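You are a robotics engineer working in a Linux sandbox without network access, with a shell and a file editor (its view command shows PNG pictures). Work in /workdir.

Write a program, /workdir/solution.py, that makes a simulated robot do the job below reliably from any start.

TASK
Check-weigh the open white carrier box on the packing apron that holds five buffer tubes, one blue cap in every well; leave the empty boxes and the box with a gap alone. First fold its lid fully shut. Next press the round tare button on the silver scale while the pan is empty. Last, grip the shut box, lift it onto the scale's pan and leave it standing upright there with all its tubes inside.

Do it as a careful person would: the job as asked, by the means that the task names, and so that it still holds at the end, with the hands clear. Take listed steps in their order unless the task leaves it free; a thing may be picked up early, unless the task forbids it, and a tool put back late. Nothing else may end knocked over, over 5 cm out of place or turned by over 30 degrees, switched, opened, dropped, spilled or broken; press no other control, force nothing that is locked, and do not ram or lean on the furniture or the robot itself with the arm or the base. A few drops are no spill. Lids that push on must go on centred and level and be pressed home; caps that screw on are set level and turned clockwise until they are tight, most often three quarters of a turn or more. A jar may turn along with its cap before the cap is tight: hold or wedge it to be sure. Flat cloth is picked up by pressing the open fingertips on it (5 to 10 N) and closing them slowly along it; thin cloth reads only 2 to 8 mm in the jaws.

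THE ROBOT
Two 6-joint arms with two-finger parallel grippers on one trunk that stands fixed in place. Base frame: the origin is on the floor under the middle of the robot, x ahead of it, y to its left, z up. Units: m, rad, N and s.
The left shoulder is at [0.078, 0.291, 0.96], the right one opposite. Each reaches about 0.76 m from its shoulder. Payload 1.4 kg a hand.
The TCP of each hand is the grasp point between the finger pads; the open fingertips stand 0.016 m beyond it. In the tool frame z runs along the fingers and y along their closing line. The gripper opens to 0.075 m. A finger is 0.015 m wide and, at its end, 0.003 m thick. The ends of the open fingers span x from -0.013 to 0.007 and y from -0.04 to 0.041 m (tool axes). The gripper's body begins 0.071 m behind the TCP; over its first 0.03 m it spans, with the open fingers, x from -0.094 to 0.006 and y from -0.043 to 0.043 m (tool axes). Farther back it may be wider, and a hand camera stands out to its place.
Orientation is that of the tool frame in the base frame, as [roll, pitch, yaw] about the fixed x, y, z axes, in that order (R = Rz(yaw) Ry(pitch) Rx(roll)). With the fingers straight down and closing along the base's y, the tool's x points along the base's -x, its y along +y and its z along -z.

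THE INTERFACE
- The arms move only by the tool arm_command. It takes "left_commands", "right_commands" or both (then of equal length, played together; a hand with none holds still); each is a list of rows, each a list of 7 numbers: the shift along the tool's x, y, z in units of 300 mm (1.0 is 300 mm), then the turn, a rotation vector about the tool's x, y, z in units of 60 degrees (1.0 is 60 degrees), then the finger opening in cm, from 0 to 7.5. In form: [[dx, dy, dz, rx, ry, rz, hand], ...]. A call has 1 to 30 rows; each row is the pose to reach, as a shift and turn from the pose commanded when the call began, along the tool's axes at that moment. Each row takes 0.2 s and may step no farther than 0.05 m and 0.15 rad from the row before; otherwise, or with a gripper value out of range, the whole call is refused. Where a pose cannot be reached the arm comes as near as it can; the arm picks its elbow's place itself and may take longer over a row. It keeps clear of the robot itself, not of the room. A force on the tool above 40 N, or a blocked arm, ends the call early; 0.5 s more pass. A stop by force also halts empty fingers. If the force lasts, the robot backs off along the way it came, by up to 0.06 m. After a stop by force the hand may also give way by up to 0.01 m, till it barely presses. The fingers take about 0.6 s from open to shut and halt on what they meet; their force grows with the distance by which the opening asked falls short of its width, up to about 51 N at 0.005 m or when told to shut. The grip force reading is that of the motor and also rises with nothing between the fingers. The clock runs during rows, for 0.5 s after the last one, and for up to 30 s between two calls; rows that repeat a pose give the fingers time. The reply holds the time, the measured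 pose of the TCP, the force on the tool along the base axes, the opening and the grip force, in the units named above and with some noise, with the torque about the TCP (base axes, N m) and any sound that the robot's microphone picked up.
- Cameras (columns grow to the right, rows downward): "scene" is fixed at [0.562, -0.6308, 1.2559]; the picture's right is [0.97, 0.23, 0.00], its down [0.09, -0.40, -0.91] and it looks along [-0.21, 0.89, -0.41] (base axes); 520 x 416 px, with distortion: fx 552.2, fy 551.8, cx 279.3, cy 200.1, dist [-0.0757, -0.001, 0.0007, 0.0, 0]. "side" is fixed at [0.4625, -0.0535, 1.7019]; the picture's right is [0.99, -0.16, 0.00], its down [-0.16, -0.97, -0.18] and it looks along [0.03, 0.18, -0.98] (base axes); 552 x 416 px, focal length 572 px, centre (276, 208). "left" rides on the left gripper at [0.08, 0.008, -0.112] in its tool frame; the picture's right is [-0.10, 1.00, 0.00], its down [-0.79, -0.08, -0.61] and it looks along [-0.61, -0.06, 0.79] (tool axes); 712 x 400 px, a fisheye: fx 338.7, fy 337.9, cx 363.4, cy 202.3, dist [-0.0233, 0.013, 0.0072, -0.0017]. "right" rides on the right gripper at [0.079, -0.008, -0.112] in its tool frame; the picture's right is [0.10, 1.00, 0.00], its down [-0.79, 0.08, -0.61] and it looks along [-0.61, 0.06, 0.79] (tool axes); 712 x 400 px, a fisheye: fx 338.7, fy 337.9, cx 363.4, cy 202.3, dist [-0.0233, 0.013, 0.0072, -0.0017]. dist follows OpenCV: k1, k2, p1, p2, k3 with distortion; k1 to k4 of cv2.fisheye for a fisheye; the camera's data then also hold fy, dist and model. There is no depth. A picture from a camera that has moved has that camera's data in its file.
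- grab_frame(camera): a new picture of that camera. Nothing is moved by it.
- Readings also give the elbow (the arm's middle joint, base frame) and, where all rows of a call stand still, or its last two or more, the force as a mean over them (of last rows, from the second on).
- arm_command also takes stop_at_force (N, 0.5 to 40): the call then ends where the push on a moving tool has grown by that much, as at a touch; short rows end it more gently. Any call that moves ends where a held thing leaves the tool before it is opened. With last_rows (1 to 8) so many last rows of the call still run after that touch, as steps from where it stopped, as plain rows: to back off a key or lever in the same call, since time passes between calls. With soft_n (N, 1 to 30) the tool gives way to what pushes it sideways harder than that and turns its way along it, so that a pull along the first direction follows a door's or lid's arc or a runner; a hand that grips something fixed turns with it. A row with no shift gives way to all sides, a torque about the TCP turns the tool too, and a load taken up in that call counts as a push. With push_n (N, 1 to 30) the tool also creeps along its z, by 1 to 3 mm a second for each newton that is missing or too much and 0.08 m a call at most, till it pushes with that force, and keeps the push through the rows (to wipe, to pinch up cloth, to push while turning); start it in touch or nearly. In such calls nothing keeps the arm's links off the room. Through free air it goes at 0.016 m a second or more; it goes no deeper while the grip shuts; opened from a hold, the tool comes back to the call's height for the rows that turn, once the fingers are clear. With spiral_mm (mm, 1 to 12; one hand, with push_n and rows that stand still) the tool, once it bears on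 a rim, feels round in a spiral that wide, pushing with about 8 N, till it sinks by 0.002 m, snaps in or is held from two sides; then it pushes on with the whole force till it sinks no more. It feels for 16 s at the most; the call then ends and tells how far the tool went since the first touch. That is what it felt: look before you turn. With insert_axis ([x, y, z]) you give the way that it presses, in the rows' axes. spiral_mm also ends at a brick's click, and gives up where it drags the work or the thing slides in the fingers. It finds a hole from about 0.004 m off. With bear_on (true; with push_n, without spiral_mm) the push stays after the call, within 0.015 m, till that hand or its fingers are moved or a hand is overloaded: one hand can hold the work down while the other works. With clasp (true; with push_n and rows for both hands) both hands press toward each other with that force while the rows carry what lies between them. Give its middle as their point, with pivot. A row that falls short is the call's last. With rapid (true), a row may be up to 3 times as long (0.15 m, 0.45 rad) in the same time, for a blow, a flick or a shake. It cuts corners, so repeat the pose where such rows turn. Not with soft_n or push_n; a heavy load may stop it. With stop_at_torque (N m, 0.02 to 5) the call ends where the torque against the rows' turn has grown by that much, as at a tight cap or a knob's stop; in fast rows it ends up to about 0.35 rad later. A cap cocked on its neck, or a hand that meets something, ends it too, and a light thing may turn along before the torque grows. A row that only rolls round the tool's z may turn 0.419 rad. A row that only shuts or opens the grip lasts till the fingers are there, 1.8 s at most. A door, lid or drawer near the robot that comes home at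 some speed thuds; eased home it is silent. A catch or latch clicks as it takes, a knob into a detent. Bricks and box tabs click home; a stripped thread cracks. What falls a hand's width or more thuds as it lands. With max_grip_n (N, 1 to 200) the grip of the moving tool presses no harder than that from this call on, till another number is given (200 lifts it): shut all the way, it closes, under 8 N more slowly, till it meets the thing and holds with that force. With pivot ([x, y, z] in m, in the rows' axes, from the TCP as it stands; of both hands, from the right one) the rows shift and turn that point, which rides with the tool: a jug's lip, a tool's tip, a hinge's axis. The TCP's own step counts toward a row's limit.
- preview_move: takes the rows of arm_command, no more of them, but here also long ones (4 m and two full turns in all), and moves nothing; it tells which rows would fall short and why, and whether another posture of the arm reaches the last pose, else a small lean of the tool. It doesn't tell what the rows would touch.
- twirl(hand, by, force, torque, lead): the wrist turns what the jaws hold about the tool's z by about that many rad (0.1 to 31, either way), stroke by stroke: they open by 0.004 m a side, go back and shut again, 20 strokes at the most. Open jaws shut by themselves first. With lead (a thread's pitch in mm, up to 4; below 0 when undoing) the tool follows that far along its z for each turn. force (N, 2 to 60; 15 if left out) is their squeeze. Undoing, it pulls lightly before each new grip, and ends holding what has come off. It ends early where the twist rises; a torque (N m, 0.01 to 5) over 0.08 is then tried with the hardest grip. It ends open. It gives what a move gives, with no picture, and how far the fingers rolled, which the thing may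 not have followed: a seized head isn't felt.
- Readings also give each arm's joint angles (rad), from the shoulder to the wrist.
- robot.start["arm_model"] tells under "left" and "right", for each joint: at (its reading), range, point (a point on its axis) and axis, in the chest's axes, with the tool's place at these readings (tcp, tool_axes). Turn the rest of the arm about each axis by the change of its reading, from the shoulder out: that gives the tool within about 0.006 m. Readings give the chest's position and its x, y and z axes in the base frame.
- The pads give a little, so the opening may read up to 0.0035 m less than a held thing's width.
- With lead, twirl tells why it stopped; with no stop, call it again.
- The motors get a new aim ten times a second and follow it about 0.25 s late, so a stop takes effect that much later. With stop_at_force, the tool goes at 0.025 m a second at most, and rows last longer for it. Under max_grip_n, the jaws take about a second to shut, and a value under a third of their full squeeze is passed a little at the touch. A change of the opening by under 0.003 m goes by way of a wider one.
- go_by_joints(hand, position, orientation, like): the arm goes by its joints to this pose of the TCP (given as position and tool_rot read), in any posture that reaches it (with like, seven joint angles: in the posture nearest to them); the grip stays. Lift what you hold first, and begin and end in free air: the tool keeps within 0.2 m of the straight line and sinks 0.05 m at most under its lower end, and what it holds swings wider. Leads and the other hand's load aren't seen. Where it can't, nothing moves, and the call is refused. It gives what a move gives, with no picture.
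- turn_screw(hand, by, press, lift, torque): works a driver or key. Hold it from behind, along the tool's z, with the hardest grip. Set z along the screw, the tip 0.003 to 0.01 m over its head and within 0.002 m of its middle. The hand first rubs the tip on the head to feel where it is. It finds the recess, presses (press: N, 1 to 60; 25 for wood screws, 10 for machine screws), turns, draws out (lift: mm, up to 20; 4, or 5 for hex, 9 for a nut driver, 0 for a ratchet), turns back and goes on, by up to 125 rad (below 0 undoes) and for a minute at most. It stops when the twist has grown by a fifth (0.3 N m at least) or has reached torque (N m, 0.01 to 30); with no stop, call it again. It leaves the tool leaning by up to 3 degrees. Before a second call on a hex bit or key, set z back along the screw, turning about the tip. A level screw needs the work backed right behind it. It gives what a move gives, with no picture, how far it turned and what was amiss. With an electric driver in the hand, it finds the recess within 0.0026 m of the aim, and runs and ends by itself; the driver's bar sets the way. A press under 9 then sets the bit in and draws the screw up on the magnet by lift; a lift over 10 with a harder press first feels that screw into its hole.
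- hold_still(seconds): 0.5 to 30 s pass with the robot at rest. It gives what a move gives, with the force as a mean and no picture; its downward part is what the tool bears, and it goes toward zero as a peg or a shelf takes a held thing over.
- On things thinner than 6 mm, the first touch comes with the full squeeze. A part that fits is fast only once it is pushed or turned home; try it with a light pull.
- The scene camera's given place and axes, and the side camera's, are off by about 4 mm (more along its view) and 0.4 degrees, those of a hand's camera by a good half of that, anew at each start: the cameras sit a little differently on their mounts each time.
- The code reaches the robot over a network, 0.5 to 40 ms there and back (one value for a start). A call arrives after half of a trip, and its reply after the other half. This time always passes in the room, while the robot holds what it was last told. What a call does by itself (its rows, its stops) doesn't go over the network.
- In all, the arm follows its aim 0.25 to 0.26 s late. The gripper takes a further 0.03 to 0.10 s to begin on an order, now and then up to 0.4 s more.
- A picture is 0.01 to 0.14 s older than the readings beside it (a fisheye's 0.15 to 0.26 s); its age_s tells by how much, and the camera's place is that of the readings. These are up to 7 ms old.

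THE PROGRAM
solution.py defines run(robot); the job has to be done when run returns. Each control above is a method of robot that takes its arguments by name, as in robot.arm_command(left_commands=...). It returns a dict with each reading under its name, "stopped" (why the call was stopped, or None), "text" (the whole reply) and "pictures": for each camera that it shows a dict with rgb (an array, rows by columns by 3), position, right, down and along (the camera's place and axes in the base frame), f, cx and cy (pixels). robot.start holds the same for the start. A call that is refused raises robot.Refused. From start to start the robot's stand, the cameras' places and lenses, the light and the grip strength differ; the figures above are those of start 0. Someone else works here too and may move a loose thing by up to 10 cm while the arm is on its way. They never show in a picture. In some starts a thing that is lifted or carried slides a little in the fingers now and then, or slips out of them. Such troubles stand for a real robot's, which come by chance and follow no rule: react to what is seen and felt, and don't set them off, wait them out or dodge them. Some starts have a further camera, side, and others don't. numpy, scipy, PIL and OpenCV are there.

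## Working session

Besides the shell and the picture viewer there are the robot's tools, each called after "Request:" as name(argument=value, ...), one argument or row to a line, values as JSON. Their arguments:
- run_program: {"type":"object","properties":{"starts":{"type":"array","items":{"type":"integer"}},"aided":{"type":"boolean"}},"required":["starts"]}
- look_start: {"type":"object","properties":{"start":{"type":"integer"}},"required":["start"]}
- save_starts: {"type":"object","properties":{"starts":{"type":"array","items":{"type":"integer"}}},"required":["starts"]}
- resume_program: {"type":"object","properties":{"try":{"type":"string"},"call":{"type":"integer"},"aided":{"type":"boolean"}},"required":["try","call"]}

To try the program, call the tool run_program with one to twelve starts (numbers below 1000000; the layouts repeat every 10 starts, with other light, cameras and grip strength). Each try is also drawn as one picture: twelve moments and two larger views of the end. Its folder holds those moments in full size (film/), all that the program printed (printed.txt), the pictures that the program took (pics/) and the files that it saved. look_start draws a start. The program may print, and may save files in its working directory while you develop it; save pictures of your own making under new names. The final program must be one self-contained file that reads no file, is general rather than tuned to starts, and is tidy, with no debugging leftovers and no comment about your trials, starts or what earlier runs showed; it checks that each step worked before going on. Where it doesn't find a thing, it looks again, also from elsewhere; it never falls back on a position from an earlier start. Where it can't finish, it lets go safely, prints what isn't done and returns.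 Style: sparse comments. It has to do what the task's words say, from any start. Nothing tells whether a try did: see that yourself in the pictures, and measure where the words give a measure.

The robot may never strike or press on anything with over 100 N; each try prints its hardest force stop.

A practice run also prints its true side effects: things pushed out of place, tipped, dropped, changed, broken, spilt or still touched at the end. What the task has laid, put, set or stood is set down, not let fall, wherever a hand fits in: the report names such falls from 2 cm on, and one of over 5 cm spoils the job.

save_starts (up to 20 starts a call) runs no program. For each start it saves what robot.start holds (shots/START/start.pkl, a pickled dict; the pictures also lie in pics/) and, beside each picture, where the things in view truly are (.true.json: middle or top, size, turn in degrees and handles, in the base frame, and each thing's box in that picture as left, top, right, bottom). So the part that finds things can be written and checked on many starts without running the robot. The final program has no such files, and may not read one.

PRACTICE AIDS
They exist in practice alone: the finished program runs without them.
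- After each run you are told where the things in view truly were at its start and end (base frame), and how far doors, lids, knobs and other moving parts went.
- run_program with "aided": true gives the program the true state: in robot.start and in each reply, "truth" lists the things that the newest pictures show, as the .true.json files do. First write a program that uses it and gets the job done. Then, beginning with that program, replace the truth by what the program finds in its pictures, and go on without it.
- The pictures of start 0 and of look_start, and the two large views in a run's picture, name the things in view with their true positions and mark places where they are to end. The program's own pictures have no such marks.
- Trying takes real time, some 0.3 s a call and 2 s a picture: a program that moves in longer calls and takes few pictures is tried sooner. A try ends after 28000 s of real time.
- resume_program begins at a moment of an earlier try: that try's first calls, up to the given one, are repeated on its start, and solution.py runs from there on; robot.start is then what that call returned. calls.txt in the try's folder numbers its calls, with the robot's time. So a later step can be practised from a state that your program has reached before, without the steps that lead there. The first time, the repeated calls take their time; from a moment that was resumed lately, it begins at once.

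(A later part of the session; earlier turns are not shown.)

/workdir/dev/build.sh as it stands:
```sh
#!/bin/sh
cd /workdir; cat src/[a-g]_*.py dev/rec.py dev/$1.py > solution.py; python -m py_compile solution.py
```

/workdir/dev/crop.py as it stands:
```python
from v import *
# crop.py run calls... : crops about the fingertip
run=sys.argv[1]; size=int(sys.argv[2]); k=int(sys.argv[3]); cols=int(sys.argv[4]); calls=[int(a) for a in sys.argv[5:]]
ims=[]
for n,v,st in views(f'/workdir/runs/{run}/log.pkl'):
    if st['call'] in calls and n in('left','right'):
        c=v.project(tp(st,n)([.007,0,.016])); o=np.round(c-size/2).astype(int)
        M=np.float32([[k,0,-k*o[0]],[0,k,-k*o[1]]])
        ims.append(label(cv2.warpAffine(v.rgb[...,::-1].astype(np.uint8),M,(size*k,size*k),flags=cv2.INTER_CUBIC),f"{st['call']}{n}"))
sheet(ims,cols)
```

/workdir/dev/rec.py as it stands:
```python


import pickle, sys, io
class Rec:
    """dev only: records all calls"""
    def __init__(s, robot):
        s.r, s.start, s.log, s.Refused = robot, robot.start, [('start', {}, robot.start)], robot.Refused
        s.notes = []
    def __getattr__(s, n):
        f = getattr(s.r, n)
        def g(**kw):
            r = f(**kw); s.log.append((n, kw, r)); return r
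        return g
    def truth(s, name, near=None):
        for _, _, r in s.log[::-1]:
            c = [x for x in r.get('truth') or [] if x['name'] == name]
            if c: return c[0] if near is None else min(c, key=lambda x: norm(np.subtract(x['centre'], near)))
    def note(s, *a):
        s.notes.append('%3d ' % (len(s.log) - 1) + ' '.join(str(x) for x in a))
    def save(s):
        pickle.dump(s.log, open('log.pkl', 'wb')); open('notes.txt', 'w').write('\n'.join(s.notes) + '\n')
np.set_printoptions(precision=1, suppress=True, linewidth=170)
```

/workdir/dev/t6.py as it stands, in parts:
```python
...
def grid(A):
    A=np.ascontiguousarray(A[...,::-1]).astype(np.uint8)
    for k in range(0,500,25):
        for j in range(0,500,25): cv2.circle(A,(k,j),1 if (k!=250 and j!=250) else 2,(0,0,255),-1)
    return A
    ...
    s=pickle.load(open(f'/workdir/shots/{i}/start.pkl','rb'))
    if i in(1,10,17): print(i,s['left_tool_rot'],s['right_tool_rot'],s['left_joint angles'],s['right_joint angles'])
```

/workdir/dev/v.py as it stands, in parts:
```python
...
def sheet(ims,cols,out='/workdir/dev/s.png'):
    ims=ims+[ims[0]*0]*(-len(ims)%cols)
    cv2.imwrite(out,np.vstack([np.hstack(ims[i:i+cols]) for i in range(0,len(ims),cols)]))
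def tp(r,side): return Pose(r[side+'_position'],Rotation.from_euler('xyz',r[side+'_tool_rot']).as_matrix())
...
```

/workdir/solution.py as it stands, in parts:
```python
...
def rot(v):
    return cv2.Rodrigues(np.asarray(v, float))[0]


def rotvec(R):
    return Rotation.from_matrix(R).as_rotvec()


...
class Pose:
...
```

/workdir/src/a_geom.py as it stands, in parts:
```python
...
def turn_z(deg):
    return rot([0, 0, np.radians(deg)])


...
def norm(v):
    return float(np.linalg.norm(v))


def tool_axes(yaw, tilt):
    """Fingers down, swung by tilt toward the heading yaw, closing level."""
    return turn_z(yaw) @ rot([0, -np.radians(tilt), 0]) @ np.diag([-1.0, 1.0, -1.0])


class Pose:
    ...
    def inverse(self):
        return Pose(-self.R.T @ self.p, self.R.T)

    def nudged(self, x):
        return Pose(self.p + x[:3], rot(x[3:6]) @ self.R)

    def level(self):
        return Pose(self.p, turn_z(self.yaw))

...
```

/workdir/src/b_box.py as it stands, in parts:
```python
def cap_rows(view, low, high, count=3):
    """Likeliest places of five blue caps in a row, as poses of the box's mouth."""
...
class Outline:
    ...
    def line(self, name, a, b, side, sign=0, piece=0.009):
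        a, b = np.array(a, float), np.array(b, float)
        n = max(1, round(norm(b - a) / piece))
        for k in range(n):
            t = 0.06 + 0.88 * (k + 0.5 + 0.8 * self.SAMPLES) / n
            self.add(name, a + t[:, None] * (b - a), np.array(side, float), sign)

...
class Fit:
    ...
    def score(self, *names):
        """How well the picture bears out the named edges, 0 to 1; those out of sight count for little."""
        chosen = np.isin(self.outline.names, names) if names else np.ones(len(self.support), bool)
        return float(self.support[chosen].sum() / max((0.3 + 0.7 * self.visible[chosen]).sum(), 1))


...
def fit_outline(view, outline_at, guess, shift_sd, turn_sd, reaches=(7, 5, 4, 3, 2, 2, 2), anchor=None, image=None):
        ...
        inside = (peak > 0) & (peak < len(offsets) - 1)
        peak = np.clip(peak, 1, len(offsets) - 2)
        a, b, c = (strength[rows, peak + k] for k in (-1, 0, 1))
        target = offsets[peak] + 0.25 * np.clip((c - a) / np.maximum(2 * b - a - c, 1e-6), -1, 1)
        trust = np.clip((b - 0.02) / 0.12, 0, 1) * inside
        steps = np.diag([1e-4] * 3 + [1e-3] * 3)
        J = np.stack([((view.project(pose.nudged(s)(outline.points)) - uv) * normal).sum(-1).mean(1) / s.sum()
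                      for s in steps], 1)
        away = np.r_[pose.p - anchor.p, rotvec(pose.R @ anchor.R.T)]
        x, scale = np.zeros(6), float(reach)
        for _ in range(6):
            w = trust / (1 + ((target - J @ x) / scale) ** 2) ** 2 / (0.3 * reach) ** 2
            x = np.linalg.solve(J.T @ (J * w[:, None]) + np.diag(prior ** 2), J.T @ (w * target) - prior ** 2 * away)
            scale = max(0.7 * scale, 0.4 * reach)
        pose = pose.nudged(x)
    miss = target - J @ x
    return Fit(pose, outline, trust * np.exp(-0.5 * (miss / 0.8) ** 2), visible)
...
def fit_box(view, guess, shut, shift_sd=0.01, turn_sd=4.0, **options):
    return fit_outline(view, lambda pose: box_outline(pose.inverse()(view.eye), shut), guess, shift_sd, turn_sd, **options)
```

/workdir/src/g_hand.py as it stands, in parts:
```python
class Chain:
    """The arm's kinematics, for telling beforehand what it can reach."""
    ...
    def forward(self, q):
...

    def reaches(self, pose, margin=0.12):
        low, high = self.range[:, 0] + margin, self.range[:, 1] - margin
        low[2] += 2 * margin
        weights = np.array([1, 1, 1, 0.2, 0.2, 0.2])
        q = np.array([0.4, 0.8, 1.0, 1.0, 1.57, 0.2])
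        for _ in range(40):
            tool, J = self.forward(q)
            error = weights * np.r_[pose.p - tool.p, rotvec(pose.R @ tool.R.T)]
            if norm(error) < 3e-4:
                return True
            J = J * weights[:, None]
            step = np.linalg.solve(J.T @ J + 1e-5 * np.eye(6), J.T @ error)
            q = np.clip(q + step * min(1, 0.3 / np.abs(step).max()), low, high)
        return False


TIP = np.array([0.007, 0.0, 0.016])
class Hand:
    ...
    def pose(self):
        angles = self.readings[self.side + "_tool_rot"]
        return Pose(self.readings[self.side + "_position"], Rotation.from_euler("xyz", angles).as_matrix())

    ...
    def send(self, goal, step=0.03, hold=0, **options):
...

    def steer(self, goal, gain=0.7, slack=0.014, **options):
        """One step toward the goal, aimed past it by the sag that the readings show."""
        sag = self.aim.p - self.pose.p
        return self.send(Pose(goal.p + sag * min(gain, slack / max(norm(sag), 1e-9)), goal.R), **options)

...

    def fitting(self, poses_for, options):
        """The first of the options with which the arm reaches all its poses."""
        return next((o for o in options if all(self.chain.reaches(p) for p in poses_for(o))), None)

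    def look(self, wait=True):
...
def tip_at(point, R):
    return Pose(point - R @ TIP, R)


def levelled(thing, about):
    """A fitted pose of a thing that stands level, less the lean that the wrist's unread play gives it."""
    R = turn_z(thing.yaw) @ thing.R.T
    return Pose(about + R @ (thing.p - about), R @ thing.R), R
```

View /workdir/dev/s.png

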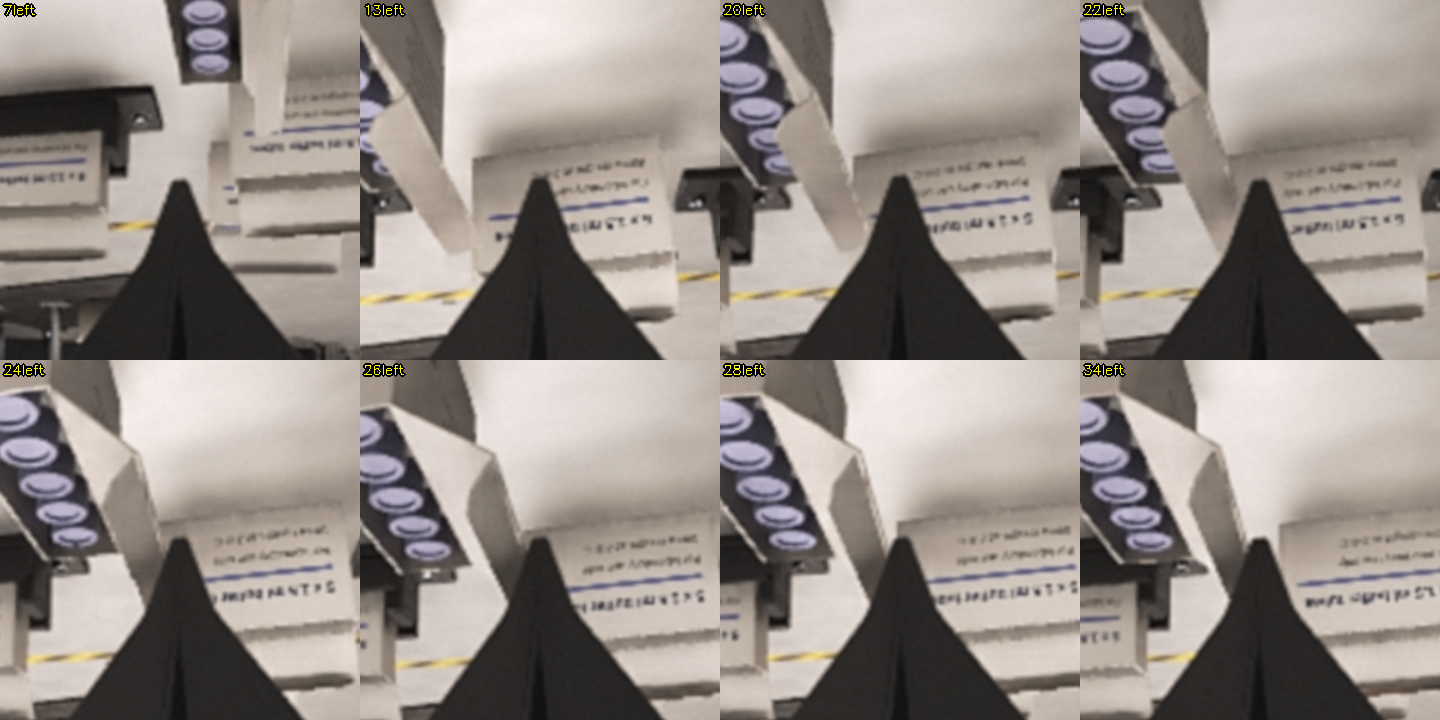

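```bash
cd /workdir
cat > dev/lag.py <<'E'
from v import *
exec(open('/workdir/src/g_hand.py').read())
def moves(path,side):
    L=pickle.load(open(path,'rb')); st=L[0][2]; ch=Chain(st,side); aim=tp(st,side); out=[]; q=np.array(st[side+'_joint angles'])[ch.LIVE]
    for k,(n,kw,r) in enumerate(L):
        if n=='arm_command' and side+'_commands' in kw:
            row=np.array(kw[side+'_commands'][-1]); aim=Pose(aim(row[:3]*.3),aim.R@rot(row[3:6]*np.radians(60)))
        elif n!='hold_still': continue
        P=tp(r,side); q1=np.array(r[side+'_joint angles'])[ch.LIVE]; J=ch.forward(q1)[1]
        e=np.r_[aim.p-P.p,rotvec(aim.R@P.R.T)]
        out.append((k,n,q1-q,np.linalg.solve(J,e),e,J)); q=q1
    return out
if __name__=='__main__':
  for k,n,dq,lag,e,J in moves('/workdir/runs/006_start1/log.pkl','left')[:32]:
    print(k,n[:4],'dq',np.round(dq*1e3).astype(int),'lag',np.round(lag*1e3).astype(int),'e',e[:3]*1e3)
  print(np.round(J[:3]*1e3).astype(int))
E
cd dev; python lag.py
```

```text
2 arm_ dq [ 987  150 -150 -324   68  787] lag [  2  16 -21  -2  11   6] e [ 5.4 -1.7  0.7]
3 hold dq [0 0 0 0 0 0] lag [  2  15 -20  -2  11   6] e [ 5.3 -1.7  0.6]
5 arm_ dq [  90  426 -229 -414  187  169] lag [  2  16 -17  -7   9  -2] e [ 4.7 -1.9 -1.2]
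6 hold dq [0 0 0 0 0 0] lag [  2  16 -18  -6   9  -2] e [ 4.6 -2.  -1.1]
8 arm_ dq [-92  40 -21  16 -13 -76] lag [ 3  7  4 -3 -4 -2] e [-1.2 -1.7 -4.8]
9 arm_ dq [  2  -2  12 -14   0   0] lag [ 5  9 10 -8 -1  1] e [-2.  -2.3 -7.3]
10 arm_ dq [ -2  56  -8 -28  -1  -4] lag [ -2  11 -18  -2  -5  -6] e [ 4.1 -1.3  0.5]
11 arm_ dq [ -7  19 -18  -7  -4  -5] lag [ -1  12 -19   1  -4  -4] e [ 3.2 -1.5 -0.2]
12 hold dq [0 0 0 0 0 0] lag [ -1  11 -17   1  -4  -4] e [ 3.1 -1.5 -0.3]
14 arm_ dq [  7   2   2 -12   2   5] lag [ 7 11 -2 -2  1  5] e [-1.2 -3.6 -4.8]
15 arm_ dq [ 10  -3  28 -23   0   7] lag [ 4  2  9 -4  5  4] e [-1.9 -0.4 -3.7]
16 arm_ dq [ 0 -2 12 -3 -2  0] lag [ 0 -7 11 -5  3 -1] e [-1.2  0.9  0.4]
17 arm_ dq [-1  2 -2  3  2  0] lag [ -2 -11   2   3   3  -2] e [0.3 1.6 4.9]
18 arm_ dq [ -4   1 -12  18  -2  -2] lag [ -2 -10  -9   7   1  -5] e [1.9 0.6 7.7]
19 arm_ dq [  5   2 -35  17   2   2] lag [ 2  3 -7  8  5  2] e [-0.3 -0.3  0.4]
21 arm_ dq [11  0  2 -2  2  9] lag [ 2  9  5 -7  7  2] e [-0.2  0.  -5.5]
23 arm_ dq [ 7 14 -2 -8  3  7] lag [ 2  7  5 -7  5  2] e [-0.1 -0.1 -4.6]
25 arm_ dq [  5  11 -12   5   2   5] lag [ 4  5  1 -3  8  5] e [-0.5 -0.8 -2.8]
27 arm_ dq [  9   7 -21  12   5   7] lag [2 5 4 0 7 1] e [-1.3  0.5 -3.8]
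29 hold dq [ 0 -2  0 -2 -2  0] lag [2 5 4 0 7 1] e [-1.3  0.5 -3.9]
31 arm_ dq [12  5 -5  4  7 10] lag [ 1  7 -2  5  7  3] e [-0.7  0.8 -3.2]
33 arm_ dq [  5  11 -21  12   2   6] lag [ 3  9 -2  3  8  4] e [-1.  -0.1 -3.9]
35 arm_ dq [  9  13 -21  10   5   8] lag [ 2  4  8 -4  8  3] e [-1.1  0.4 -4.2]
37 arm_ dq [ 3  4 -2 -1  0  4] lag [ 4  9  6 -6  9  3] e [-1.  -0.7 -5.8]
39 arm_ dq [ 6 12 -2  1  4  5] lag [  3   8   2 -10   8   4] e [ 0.6 -1.2 -3.7]
41 arm_ dq [  1  12 -17   2   2   0] lag [ 3  8  1 -5  6  2] e [ 0.  -0.8 -3.9]
43 arm_ dq [ 0 -1  4 -9  0  0] lag [ 5  9 10 -8 10  5] e [-1.7 -0.5 -7.4]
45 arm_ dq [  2  -4  31 -27   0   2] lag [ 4  8 10 -8  7  3] e [-1.7 -0.3 -6.7]
47 arm_ dq [  2   0  12 -13   0   2] lag [ 3 10  6 -6  9  3] e [-1.3  0.2 -6.7]
49 arm_ dq [ -2   7 -85 103   0   0] lag [  3 -10  -5   2   7   3] e [ 1.1 -1.4  7.3]
50 hold dq [ 0  0  0 -1  0  0] lag [  3 -11  -4   1   7   2] e [ 1.1 -1.1  7.3]
52 arm_ dq [  23 -146  118   17   12   21] lag [ 1 -8  4  7  5  0] e [-1.8  1.4  2.2]
[[-247  -31 -199 -196   74   -1]
 [-462   19  122  120  148  -44]
 [   0 -503 -327  -75   27   -2]]
```

```bash
cd /workdir/dev; cat > lag2.py <<'E'
from lag import *
import matplotlib; matplotlib.use('Agg'); import matplotlib.pyplot as plt
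def moves4(path):
    st,out=pickle.load(open(path,'rb')); ch=Chain(st,'left'); q=None; res=[]
    for k,(tag,p,R,r) in enumerate(out):
        P=tp(r,'left'); q1=np.array(r['left_joint angles'])[ch.LIVE]; J=ch.forward(q1)[1]
        e=np.r_[p-P.p,rotvec(R@P.R.T)]
        if q is not None: res.append((k,tag,q1-q,np.linalg.solve(J,e),e,J))
        q=q1
    return res
S=[moves4('/workdir/runs/004_start1/log.pkl'),moves4('/workdir/runs/004_start3/log.pkl'),[m for m in moves('/workdir/runs/006_start0/log.pkl','left')[:70] if m[1]!='hold_still'],[m for m in moves('/workdir/runs/006_start1/log.pkl','right') if m[1]!='hold_still']]
fig,ax=plt.subplots(4,6,figsize=(16,9))
for i,M in enumerate(S):
    dq=np.array([m[2] for m in M])*1e3; lag=np.array([m[3] for m in M])*1e3
    c=['r' if m[1]=='rnd' else 'b' for m in M]
    for j in range(6):
        ax[i,j].scatter(dq[:,j].clip(-60,60),lag[:,j].clip(-30,30),c=c,s=6); ax[i,j].grid(); ax[i,j].set_ylim(-31,31)
plt.tight_layout(); plt.savefig('s.png',dpi=85)
E
python lag2.py
```

```text
Traceback (most recent call last):
  File "/workdir/dev/lag2.py", line 2, in <module>
    import matplotlib; matplotlib.use('Agg'); import matplotlib.pyplot as plt
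    ^^^^^^^^^^^^^^^^^
ModuleNotFoundError: No module named 'matplotlib'
```

View /workdir/dev/s.png

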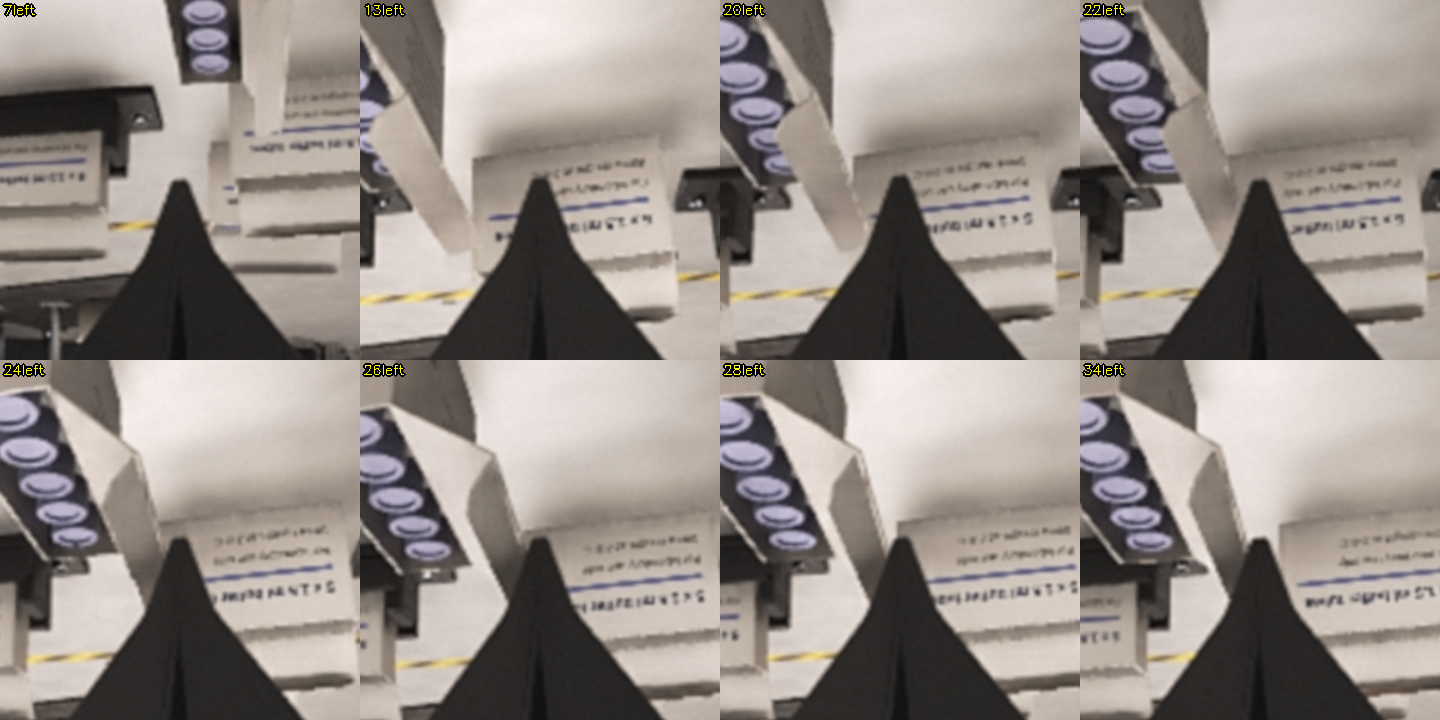

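```bash
cd /workdir/dev; python - <<'E'
s=open('lag2.py').read()
s=s.replace("import matplotlib; matplotlib.use('Agg'); import matplotlib.pyplot as plt\n","")
s=s[:s.index('fig,ax')]+'''
ims=[]
for i,M in enumerate(S):
    dq=np.array([m[2] for m in M])*1e3; lag=np.array([m[3] for m in M])*1e3
    for j in range(6):
        im=np.full((200,200,3),255,np.uint8)
        for g in range(10,200,30): cv2.line(im,(0,g),(200,g),(200,200,200) if g!=100 else (0,0,0))
        cv2.line(im,(100,0),(100,200),(0,0,0)); cv2.rectangle(im,(0,0),(199,199),(0,0,0))
        for m,a,b in zip(M,dq[:,j].clip(-60,60),lag[:,j].clip(-32,32)): cv2.circle(im,(int(100+1.5*a),int(100-3*b)),2,(0,0,255) if m[1]=='rnd' else (255,0,0),-1)
        ims.append(im)
sheet(ims,6)
'''
open('lag2.py','w').write(s)
E
python lag2.py
```

```text
(no output)
```

View /workdir/dev/s.png

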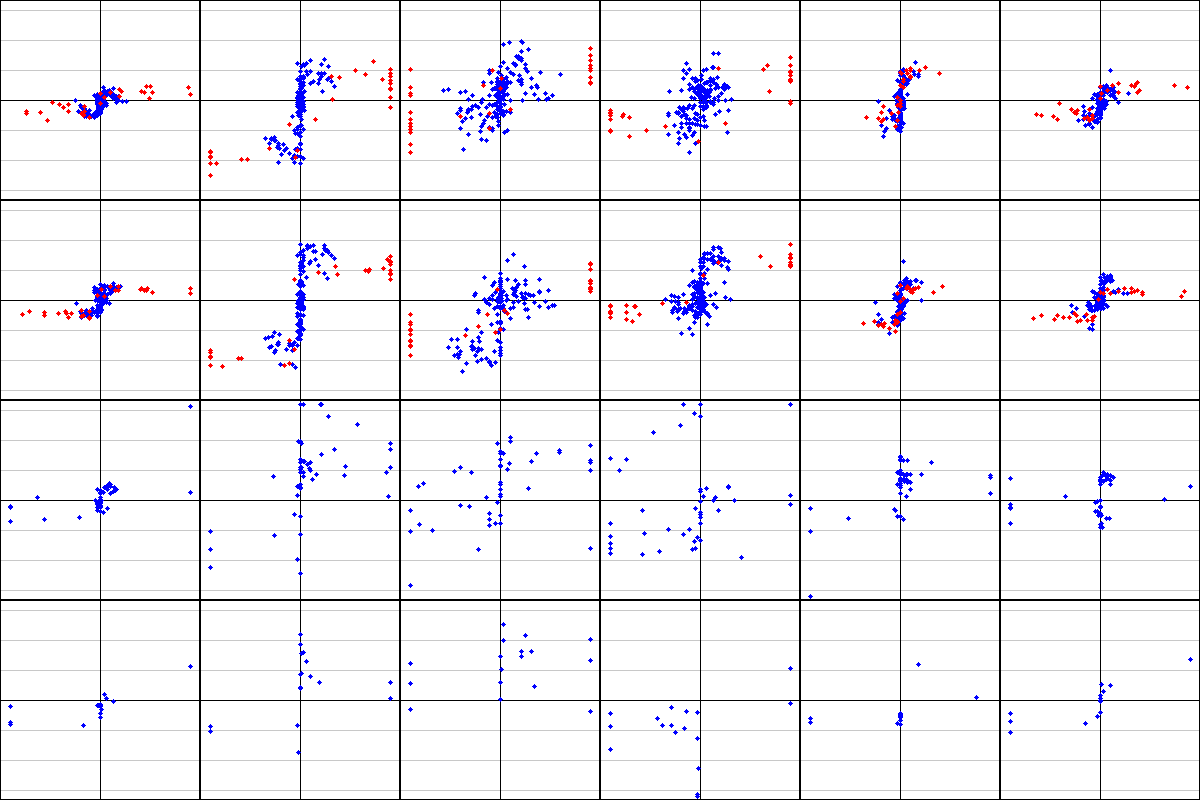

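```bash
cd /workdir; python - <<'E'
s=open('src/g_hand.py').read()
a=s.index('    def reaches('); b=s.index('TIP =')
s=s[:a]+'''    def solve(self, pose, margin=0.0):
        """Joint angles for a pose, or None if it is out of reach."""
        low, high = self.range[:, 0] + margin, self.range[:, 1] - margin
        low[2] += 2 * margin
        weights = np.array([1, 1, 1, 0.2, 0.2, 0.2])
        q = np.array([0.4, 0.8, 1.0, 1.0, 1.57, 0.2])
        for _ in range(40):
            tool, J = self.forward(q)
            error = weights * tool.toward(pose)
            if norm(error) < 2e-5:
                return q
            J = J * weights[:, None]
            step = np.linalg.solve(J.T @ J + 1e-5 * np.eye(6), J.T @ error)
            q = np.clip(q + step * min(1, 0.3 / np.abs(step).max()), low, high)
        return None

    def reaches(self, pose):
        return self.solve(pose, 0.12) is not None


LAG_BACK = np.array([-0.004, -0.015, -0.008, -0.005, -0.006, -0.004])
LAG_FORTH = np.array([0.003, 0.010, 0.007, 0.007, 0.007, 0.004])
'''+s[b:]
a=s.index('    def steer('); b=s.index('    def fitting(')
s=s[:a]+'''    def steer(self, goal, **options):
        """Moves to the goal, aiming each joint past it by the lag that its friction will leave."""
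        now, aimed, wanted = (self.chain.solve(pose) for pose in (self.pose, self.aim, goal))
        if now is None or aimed is None or wanted is None:
            return self.send(goal, **options)
        way, lag = wanted - now, aimed - now
        moving = np.where(way > 0, np.maximum(lag, LAG_FORTH), np.minimum(lag, LAG_BACK))
        lag += (moving - lag) * np.clip(abs(way) / 0.006, 0, 1)
        lag = np.clip(lag, 2 * LAG_BACK, 2 * LAG_FORTH)
        return self.send(goal.nudged(self.chain.forward(wanted)[1] @ lag), **options)

    def settle(self, goal, within=0.002, tries=4):
        for _ in range(tries):
            if norm(goal.p - self.pose.p) < within:
                break
            self.steer(goal, step=0.008)

'''+s[b:]
open('src/g_hand.py','w').write(s)
s=open('src/a_geom.py').read()
s=s.replace('''    def level(self):''','''    def toward(self, other):
        return np.r_[other.p - self.p, rotvec(other.R @ self.R.T)]

    def level(self):''')
open('src/a_geom.py','w').write(s)
s=open('src/b_box.py').read()
s=s.replace("away = np.r_[pose.p - anchor.p, rotvec(pose.R @ anchor.R.T)]","away = anchor.toward(pose)")
open('src/b_box.py','w').write(s)
E
cat > dev/e6.py <<'E'

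def run(robot):
    robot = Rec(robot)
    try: main(robot)
    finally: robot.save()

def main(robot):
    rd = dict(robot.start); L, Rt = Hand(robot, 'left', rd), Hand(robot, 'right', rd); note = robot.note
    b0 = None
    def tb():
        nonlocal b0
        t, lid = robot.truth('carrier box', b0 if b0 is not None else (.55, .1, .85)), robot.truth('box lid', b0 if b0 is not None else (.55, .1, .85))
        if b0 is None: b0 = np.array(t['centre'])
        return f"| lid {lid['now']} box {(np.array(t['centre']) - b0) * 1e3} {t['yaw']} {t['tilt']}"
    for h in (L, Rt):
        if h.pose.p[2] < 1.0: h.send(Pose([*h.pose.p[:2], 1.02], h.aim.R))
    Rt.send(Pose([.30, -.20, 1.03], tool_axes(10, 15)))
    L.send(Pose([.40, .14, 1.02], tool_axes(-10, 20)), hold=1)
    v = L.look(); C = cap_rows(v, (.4, -.1), (.75, .3)); f = fit_box(v, C[0][1], False, .015)
    box, Q = levelled(f.pose, L.pose.p); note('caps', [round(s, 2) for s, _ in C], round(f.score(), 2), box.p * 1e3, tb())
    axes = lambda t, roll: turn_z(box.yaw) @ rot([-np.radians(roll), 0, 0]) @ tool_axes(0, t)
    tilt = L.fitting(lambda t: [tip_at(box([.015, y, z]), axes(t, r)) for r in (0, 25) for y, z in ((.04, .05), (-.02, 0), (-.02, .05))], range(25, 56, 5))
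    R = axes(tilt, 0); L.grip = 0
    L.steer(tip_at(box([-.02, 0, .06]), R), hold=1)
    v = L.look(); C = cap_rows(v, box.p - .12, box.p + .12); f = fit_box(v, C[0][1], False)
    box, Q = levelled(f.pose, L.tip); note('tilt', tilt, [round(s, 2) for s, _ in C], round(f.score(), 2), box.p * 1e3, np.degrees(rotvec(f.pose.R)), tb())
    R = Q.T @ axes(tilt, 25)
    def refit(shut=False, sd=.006):
        nonlocal box, f
        v = L.look(); f = fit_box(v, f.pose, shut, sd, 3); b2, _ = levelled(f.pose, L.tip)
        note('refit', box.inverse()(b2.p) * 1e3, round(b2.yaw, 1), round(f.score(), 2), np.degrees(rotvec(f.pose.R)), tb()); box = b2
    def step(y, z):
        r = L.steer(tip_at(box([0, y, z]), R), step=.004); L.look(False)
        note((y, z), box.inverse()(L.tip) * 1e3, r.get('heard', ''), tb())
    L.steer(tip_at(box([-.005, .02, .05]), R)); refit()
    L.steer(tip_at(box([0, .04, .035]), R)); step(.04, .015); refit()
    for y, z in ((.036, .003), (.029, .003), (.024, .006), (.018, .009), (.012, .012), (.007, .012), (.003, .011), (0, .009), (-.002, .006), (-.003, .003), (-.004, 0), (-.004, -.003)): step(y, z)
    L.steer(tip_at(box([0, -.004, .03]), R), step=.01); L.look(); note('lifted', tb())
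    R = Q.T @ axes(tilt, 0)
    L.steer(tip_at(box([-.02, 0, .04]), R), hold=2); refit(True)
    robot.hold_still(seconds=10); L.look(); note('later', tb())
E
dev/build.sh e6
```

```text
(no output)
```

Request:
run_program(
  starts=[0,1,2],
  aided=true,
)

```text
start 0: the program ran to its end; ended at 44 s after 48 calls; force stops 0; side effects: box tipped; packed box tipped; packed box tipped; packed box tipped; packed box tipped; packed box tipped; picture: runs/007_start0/film.png
truly, at the start (base frame, m): box lid middle [0.6, 0.167, 0.883], turned to 120.0 degrees (shut 0.0, open 115.0); check scale tare button middle [0.512, -0.095, 0.839], slid to -0.0 (shut 0.0, open 0.002); carrier box middle [0.6, 0.15, 0.845], turned 0.0 degrees; check scale pan top [0.588, -0.05, 0.838], turned -90.0 degrees; packed small tube middle [0.57, 0.15, 0.845], turned 0.0 degrees; packed small tube middle [0.585, 0.15, 0.845], turned 37.0 degrees; packed small tube middle [0.6, 0.15, 0.845], turned 74.0 degrees; packed small tube middle [0.615, 0.15, 0.845], turned 111.0 degrees; check scale middle [0.57, -0.05, 0.829], turned -90.0 degrees; packed small tube middle [0.63, 0.15, 0.845], turned 148.0 degrees; top drawer middle [0.542, 0.19, 0.655], slid to 0.0 (shut 0.0, open 0.34)
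truly, at the end (base frame, m): box lid middle [0.6, 0.076, 0.843], turned to 96.4 degrees (shut 0.0, open 115.0); check scale tare button middle [0.512, -0.095, 0.839], slid to -0.0 (shut 0.0, open 0.002); carrier box middle [0.6, 0.115, 0.831], turned 0.0 degrees; check scale pan top [0.588, -0.05, 0.838], turned -90.0 degrees; packed small tube middle [0.585, 0.114, 0.83], turned -1.0 degrees; packed small tube middle [0.569, 0.115, 0.83], turned 0.0 degrees; packed small tube middle [0.6, 0.115, 0.83], turned -2.0 degrees; packed small tube middle [0.615, 0.114, 0.83], turned -178.0 degrees; packed small tube middle [0.631, 0.114, 0.83], turned -180.0 degrees; box lid middle [0.752, 0.197, 0.883], turned to 120.0 degrees (shut 0.0, open 115.0); carrier box middle [0.735, 0.195, 0.845], turned -82.0 degrees; carrier box middle [0.75, 0.05, 0.851], turned -90.0 degrees; box lid middle [0.767, 0.05, 0.889], turned to 120.0 degrees (shut 0.0, open 115.0); loose small tube middle [0.69, -0.002, 0.826], turned 1.0 degrees; check scale middle [0.57, -0.05, 0.829], turned -90.0 degrees; packed small tube middle [0.812, 0.15, 0.845], turned 52.0 degrees
truly, parts that move: box lid turns from 0 (shut) to 115 (open) degrees: 120 at the start, 120 to 120 on the way, 120 at the end; check scale tare button slides from 0 (shut) to 2 (open) mm: -0 at the start, -0 to -0 on the way, -0 at the end; top drawer slides from 0 (shut) to 340 (open) mm: 0 at the start, 0 to 0 on the way, 0 at the end; box lid turns from 0 (shut) to 115 (open) degrees: 120 at the start, 112.9 to 120 on the way, 112.9 at the end; box lid turns from 0 (shut) to 115 (open) degrees: 120 at the start, 120 to 120 on the way, 120 at the end; box lid turns from 0 (shut) to 115 (open) degrees: 120 at the start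, 120 to 120 on the way, 120 at the end; box lid turns from 0 (shut) to 115 (open) degrees: 100.6 at the start, 100.6 to 100.6 on the way, 100.6 at the end; box lid turns from 0 (shut) to 115 (open) degrees: 100.5 at the start, 100.5 to 100.5 on the way, 100.5 at the end

start 1: the program ran to its end; ended at 46 s after 48 calls; force stops 0; side effects: none; picture: runs/007_start1/film.png
truly, at the start (base frame, m): box lid middle [0.55, 0.067, 0.883], turned to 120.0 degrees (shut 0.0, open 115.0); check scale tare button middle [0.462, -0.195, 0.839], slid to -0.0 (shut 0.0, open 0.002); carrier box middle [0.55, 0.05, 0.845], turned 0.0 degrees; check scale pan top [0.538, -0.15, 0.838], turned -90.0 degrees; check scale middle [0.52, -0.15, 0.829], turned -90.0 degrees; packed small tube middle [0.52, 0.05, 0.845], turned 0.0 degrees; packed small tube middle [0.535, 0.05, 0.845], turned 37.0 degrees; packed small tube middle [0.55, 0.05, 0.845], turned 74.0 degrees; packed small tube middle [0.565, 0.05, 0.845], turned 111.0 degrees; packed small tube middle [0.58, 0.05, 0.845], turned 148.0 degrees; loose small tube middle [0.64, -0.102, 0.826], turned 1.0 degrees
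truly, at the end (base frame, m): box lid middle [0.55, 0.056, 0.884], turned to 72.0 degrees (shut 0.0, open 115.0); check scale tare button middle [0.462, -0.195, 0.839], slid to -0.0 (shut 0.0, open 0.002); carrier box middle [0.55, 0.05, 0.845], turned 0.0 degrees; check scale pan top [0.538, -0.15, 0.838], turned -90.0 degrees; packed small tube middle [0.535, 0.05, 0.845], turned 37.0 degrees; packed small tube middle [0.52, 0.05, 0.845], turned 0.0 degrees; packed small tube middle [0.55, 0.05, 0.845], turned 74.0 degrees; packed small tube middle [0.565, 0.05, 0.845], turned 111.0 degrees; packed small tube middle [0.58, 0.05, 0.845], turned 148.0 degrees; carrier box middle [0.685, 0.095, 0.845], turned -82.0 degrees; box lid middle [0.702, 0.097, 0.883], turned to 120.0 degrees (shut 0.0, open 115.0); loose small tube middle [0.64, -0.102, 0.826], turned 1.0 degrees; carrier box middle [0.7, -0.05, 0.851], turned -90.0 degrees; box lid middle [0.717, -0.05, 0.889], turned to 120.0 degrees (shut 0.0, open 115.0); check scale middle [0.52, -0.15, 0.829], turned -90.0 degrees; packed small tube middle [0.762, 0.05, 0.845], turned 52.0 degrees
truly, parts that move: box lid turns from 0 (shut) to 115 (open) degrees: 120 at the start, 120 to 120 on the way, 120 at the end; check scale tare button slides from 0 (shut) to 2 (open) mm: -0 at the start, -0 to -0 on the way, -0 at the end; box lid turns from 0 (shut) to 115 (open) degrees: 120 at the start, 72 to 120 on the way, 72 at the end; box lid turns from 0 (shut) to 115 (open) degrees: 120 at the start, 120 to 120 on the way, 120 at the end; top drawer slides from 0 (shut) to 340 (open) mm: 0 at the start, 0 to 0 on the way, 0 at the end; check button slides from 0 (shut) to 4 (open) mm: -0 at the start, -0 to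 -0 on the way, -0 at the end; box lid turns from 0 (shut) to 115 (open) degrees: 120 at the start, 120 to 120 on the way, 120 at the end; box lid turns from 0 (shut) to 115 (open) degrees: 103.3 at the start, 103.3 to 103.3 on the way, 103.3 at the end

start 2: the program ran to its end; ended at 44 s after 48 calls; force stops 0; side effects: none; picture: runs/007_start2/film.png
truly, at the start (base frame, m): box lid middle [0.55, 0.117, 0.883], turned to 120.0 degrees (shut 0.0, open 115.0); check scale tare button middle [0.462, -0.145, 0.839], slid to -0.0 (shut 0.0, open 0.002); carrier box middle [0.55, 0.1, 0.845], turned 0.0 degrees; check scale pan top [0.538, -0.1, 0.838], turned -90.0 degrees; packed small tube middle [0.52, 0.1, 0.845], turned 0.0 degrees; packed small tube middle [0.535, 0.1, 0.845], turned 37.0 degrees; packed small tube middle [0.55, 0.1, 0.845], turned 74.0 degrees; packed small tube middle [0.565, 0.1, 0.845], turned 111.0 degrees; check scale middle [0.52, -0.1, 0.829], turned -90.0 degrees; packed small tube middle [0.58, 0.1, 0.845], turned 148.0 degrees; top drawer middle [0.492, 0.14, 0.655], slid to 0.0 (shut 0.0, open 0.34); box lid middle [0.702, 0.147, 0.883], turned to 120.0 degrees (shut 0.0, open 115.0); carrier box middle [0.685, 0.145, 0.845], turned -82.0 degrees; loose small tube middle [0.64, -0.052, 0.826], turned 1.0 degrees
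truly, at the end (base frame, m): box lid middle [0.549, 0.096, 0.871], turned to -0.0 degrees (shut 0.0, open 115.0); check scale tare button middle [0.462, -0.145, 0.839], slid to -0.0 (shut 0.0, open 0.002); carrier box middle [0.549, 0.098, 0.845], turned 0.0 degrees; check scale pan top [0.538, -0.1, 0.838], turned -90.0 degrees; packed small tube middle [0.534, 0.098, 0.845], turned 37.0 degrees; packed small tube middle [0.519, 0.098, 0.845], turned 0.0 degrees; packed small tube middle [0.549, 0.098, 0.845], turned 74.0 degrees; packed small tube middle [0.564, 0.098, 0.845], turned 111.0 degrees; packed small tube middle [0.579, 0.098, 0.845], turned 148.0 degrees; box lid middle [0.702, 0.147, 0.883], turned to 120.0 degrees (shut 0.0, open 115.0); carrier box middle [0.685, 0.145, 0.845], turned -82.0 degrees; carrier box middle [0.7, 0.0, 0.851], turned -90.0 degrees; loose small tube middle [0.64, -0.052, 0.826], turned 1.0 degrees; box lid middle [0.717, 0.0, 0.889], turned to 120.0 degrees (shut 0.0, open 115.0); check scale middle [0.52, -0.1, 0.829], turned -90.0 degrees; packed small tube middle [0.762, 0.1, 0.845], turned 52.0 degrees
truly, parts that move: box lid turns from 0 (shut) to 115 (open) degrees: 120 at the start, 19.2 to 120 on the way, 19.2 at the end; check scale tare button slides from 0 (shut) to 2 (open) mm: -0 at the start, -0 to -0 on the way, -0 at the end; top drawer slides from 0 (shut) to 340 (open) mm: 0 at the start, 0 to 0 on the way, 0 at the end; box lid turns from 0 (shut) to 115 (open) degrees: 120 at the start, 120 to 120 on the way, 120 at the end; box lid turns from 0 (shut) to 115 (open) degrees: 120 at the start, 120 to 120 on the way, 120 at the end; box lid turns from 0 (shut) to 115 (open) degrees: 120 at the start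, 120 to 120 on the way, 120 at the end; box lid turns from 0 (shut) to 115 (open) degrees: 15.8 at the start, 15.8 to 15.8 on the way, 15.8 at the end; box lid turns from 0 (shut) to 115 (open) degrees: 4.4 at the start, -0 to 4.4 on the way, -0 at the end
```

```bash
cd /workdir; for i in 0 1 2; do cut -c1-150 runs/007_start$i/notes.txt; echo; done
```

```text
  4 caps [0.14, 0.05, 0.03] 0.83 [609.6 136.8 864.7] | lid 120.0 box [0. 0. 0.] 0.0 0
  7 tilt 35 [0.18, 0.04, 0.03] 0.83 [605.5 148.5 874.6] [-1.  -3.3 -1.9] | lid 120.0 box [0. 0. 0.] 0.0 0
 10 refit [-2.  -1.7  1.7] -1.9 0.66 [ 0.6 -4.  -1.9] | lid 120.0 box [0. 0. 0.] 0.0 0
 13 (0.04, 0.015) [-0.9 40.4 15.4]  | lid 120.0 box [0. 0. 0.] 0.0 0
 15 refit [-2.1  0.2  0. ] -2.2 0.49 [ 0.8 -3.6 -2.2] | lid 120.0 box [0. 0. 0.] 0.0 0
 17 (0.036, 0.003) [ 0.3 36.5  2.3]  | lid 120.0 box [0. 0. 0.] 0.0 0
 19 (0.029, 0.003) [-0.4 29.1  1.3]  | lid 120.0 box [0. 0. 0.] 0.0 0
 21 (0.024, 0.006) [-0.5 23.8  4.7]  | lid 120.0 box [0. 0. 0.] 0.0 0
 23 (0.018, 0.009) [-0.2 19.   8.7]  | lid 112.9 box [0. 0. 0.] 0.0 0
 25 (0.012, 0.012) [ 0.3 12.1 11.3]  | lid 100.6 box [ 0. -2.  1.] 0.0 3
 27 (0.007, 0.012) [ 1.   7.5 13.6]  | lid 100.5 box [ 0. -4.  2.] 0.0 7
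 29 (0.003, 0.011) [ 1.   2.7 11.7]  | lid 100.4 box [ 0. -6.  2.] 0.0 12
 31 (0, 0.009) [-0.7  0.   9.2]  | lid 100.4 box [ 0. -7.  2.] 0.0 14
 33 (-0.002, 0.006) [-1.4 -2.   4.5]  | lid 100.5 box [ 0. -7.  2.] 0.0 16
 35 (-0.003, 0.003) [ 1.3 -2.6  3.9]  | lid 100.5 box [ 0. -8.  3.] 0.0 16
 37 (-0.004, 0) [ 0.2 -4.5  1. ]  | lid 100.5 box [ 0. -9.  3.] 0.0 20
 39 (-0.004, -0.003) [-1.6 -4.3 -4.5]  | lid 100.7 box [  0. -11.   3.] 0.0 23
 42 lifted | lid 96.4 box [  0. -35. -14.] 0.0 90
 45 refit [-1.9  3.6  0. ] -2.8 0.2 [-0.  -4.4 -2.8] | lid 96.4 box [  0. -35. -14.] 0.0 90
 48 later | lid 96.4 box [  0. -35. -14.] 0.0 90

  4 caps [0.09, 0.07, 0.03] 0.72 [553.5  50.1 857.9] | lid 120.0 box [0. 0. 0.] 0.0 0
  7 tilt 35 [0.15, 0.03, 0.02] 0.8 [558.9  57.2 854.3] [ 2.3  2.8 -1.6] | lid 120.0 box [0. 0. 0.] 0.0 0
 10 refit [-4.8  2.4  0.1] -0.8 0.11 [ 0.8  0.4 -0.8] | lid 120.0 box [0. 0. 0.] 0.0 0
 13 (0.04, 0.015) [ 0.4 39.4 16.4]  | lid 120.0 box [0. 0. 0.] 0.0 0
 15 refit [ 2.5 -0.7 -3.6] 1.5 0.18 [-2.   0.9  1.5] | lid 120.0 box [0. 0. 0.] 0.0 0
 17 (0.036, 0.003) [-0.8 36.8  1.6]  | lid 120.0 box [0. 0. 0.] 0.0 0
 19 (0.029, 0.003) [ 3.7 27.4  5. ]  | lid 120.0 box [0. 0. 0.] 0.0 0
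 21 (0.024, 0.006) [-0.7 23.9  4. ]  | lid 120.0 box [0. 0. 0.] 0.0 0
 23 (0.018, 0.009) [-0.1 18.3 11.7]  | lid 120.0 box [0. 0. 0.] 0.0 0
 25 (0.012, 0.012) [ 0.6 12.1 15.2]  | lid 110.7 box [0. 0. 0.] 0.0 0
 27 (0.007, 0.012) [-1.9  8.6  8. ]  | lid 105.2 box [0. 0. 0.] 0.0 0
 29 (0.003, 0.011) [ 0.5  2.  11.2]  | lid 103.3 box [ 0. -3.  2.] 0.0 6
 31 (0, 0.009) [ 0.6 -1.1 10.5]  | lid 103.3 box [ 0. -5.  2.] 0.0 9
 33 (-0.002, 0.006) [ 1.9 -3.1  7.4]  | lid 103.7 box [ 0. -5.  2.] 0.0 11
 35 (-0.003, 0.003) [ 0.4 -2.7  3.5]  | lid 104.5 box [ 0. -5.  2.] 0.0 11
 37 (-0.004, 0) [ 0.1 -4.2  0.7]  | lid 105.6 box [ 0. -6.  2.] 0.0 13
 39 (-0.004, -0.003) [-0.2 -4.5 -3.8]  | lid 107.8 box [ 0. -7.  3.] 0.0 15
 42 lifted | lid 72.0 box [0. 0. 0.] 0.0 0
 45 refit [-3.6 -1.6  6.4] -1.5 0.8 [ 2.9  2.4 -1.6] | lid 72.0 box [0. 0. 0.] 0.0 0
 48 later | lid 72.0 box [0. 0. 0.] 0.0 0

  4 caps [0.14, 0.07, 0.03] 0.76 [556.5 101.9 862.2] | lid 120.0 box [0. 0. 0.] 0.0 0
  7 tilt 30 [0.18, 0.04, 0.04] 0.85 [554.7 101.8 864.6] [-0.7 -0.2  0.6] | lid 120.0 box [0. 0. 0.] 0.0 0
 10 refit [-0.4 -3.6  3.6] 0.2 0.65 [-0.2  0.8  0.2] | lid 120.0 box [0. 0. 0.] 0.0 0
 13 (0.04, 0.015) [-0.7 40.1 13.9]  | lid 120.0 box [0. 0. 0.] 0.0 0
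 15 refit [-1.3  0.1  0.2] 0.0 0.52 [-0.2  1.   0. ] | lid 120.0 box [0. 0. 0.] 0.0 0
 17 (0.036, 0.003) [ 1. 37.  3.]  | lid 120.0 box [0. 0. 0.] 0.0 0
 19 (0.029, 0.003) [-1.5 28.9  1. ]  | lid 120.0 box [0. 0. 0.] 0.0 0
 21 (0.024, 0.006) [ 2.9 24.   7.7]  | lid 120.0 box [0. 0. 0.] 0.0 0
 23 (0.018, 0.009) [ 0.7 18.5  9.1]  | lid 111.8 box [0. 0. 0.] 0.0 0
 25 (0.012, 0.012) [-0.  12.5 12.7]  | lid 84.4 box [0. 0. 0.] 0.0 0
 27 (0.007, 0.012) [-0.9  6.8 12.5]  | lid 58.3 box [0. 0. 0.] 0.0 0
 29 (0.003, 0.011) [-0.   3.2 10.1]  | lid 38.0 box [0. 0. 0.] 0.0 0
 31 (0, 0.009) [ 1.8 -0.9 10. ]  | lid 28.7 box [0. 0. 0.] 0.0 0
 33 (-0.002, 0.006) [ 0.6 -1.1  7.7]  | lid 19.2 box [0. 0. 0.] 0.0 0
 35 (-0.003, 0.003) [ 1.6 -2.7  6.6]  | lid 15.8 box [ 0. -1.  1.] 0.0 1
 37 (-0.004, 0) [ 4.  -5.3  4.4]  | lid 4.4 box [ 3. -3.  0.] 0.0 0
 39 (-0.004, -0.003) [ 3.7 -5.6  3. ] thud | lid -0.0 box [ 3. -3.  0.] 0.0 0
 42 lifted | lid -0.0 box [-1. -2.  0.] 0.0 0
 45 refit [-4.2 -0.8  0.8] 0.0 0.48 [-0.4 -0.7  0. ] | lid -0.0 box [-1. -2.  0.] 0.0 0
 48 later | lid -0.0 box [-1. -2.  0.] 0.0 0
```

```bash
cd /workdir
cd dev; python crop.py 007_start0 200 2 3 21 23 25 27 31 37; cat > reach.py <<'E'
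from v import *
exec(open('/workdir/src/g_hand.py').read())
st=pickle.load(open('/workdir/shots/0/start.pkl','rb'))
for side in('left','right'):
    ch=Chain(st,side)
    for b in((.6,.15),(.55,.05),(.55,.1),(.68,.15),(.62,-.02),(.5,.2),(.5,-.03)):
        ok=[]
        for t in range(25,66,5):
            psi=np.degrees(np.arcsin(np.clip((np.tan(np.radians(30))*np.cos(np.radians(t))-.19)/np.sin(np.radians(t)),-1,1)))
            if all(ch.reaches(tip_at(np.array([b[0]+.012,b[1]+y,.871+z]),tool_axes(psi,t))) for y in(-.01,.045) for z in(-.01,.05)): ok.append((t,round(psi)))
        print(side,b,ok)
E
python reach.py
```

```text
left (0.6, 0.15) [(40, 23), (45, 18), (50, 14), (55, 10), (60, 7), (65, 3)]
left (0.55, 0.05) [(40, 23), (45, 18), (50, 14), (55, 10), (60, 7), (65, 3)]
left (0.55, 0.1) [(35, 30), (40, 23), (45, 18), (50, 14), (55, 10), (60, 7), (65, 3)]
left (0.68, 0.15) [(55, 10), (60, 7), (65, 3)]
left (0.62, -0.02) [(60, 7), (65, 3)]
left (0.5, 0.2) [(25, 52), (30, 38), (35, 30), (40, 23), (45, 18), (50, 14), (55, 10), (60, 7), (65, 3)]
left (0.5, -0.03) [(45, 18), (50, 14), (55, 10), (60, 7), (65, 3)]
right (0.6, 0.15) []
right (0.55, 0.05) [(50, 14), (55, 10), (60, 7), (65, 3)]
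right (0.55, 0.1) [(60, 7), (65, 3)]
right (0.68, 0.15) []
right (0.62, -0.02) [(50, 14), (55, 10), (60, 7), (65, 3)]
right (0.5, 0.2) []
right (0.5, -0.03) [(30, 38), (35, 30), (40, 23), (45, 18), (50, 14), (55, 10), (60, 7), (65, 3)]
```

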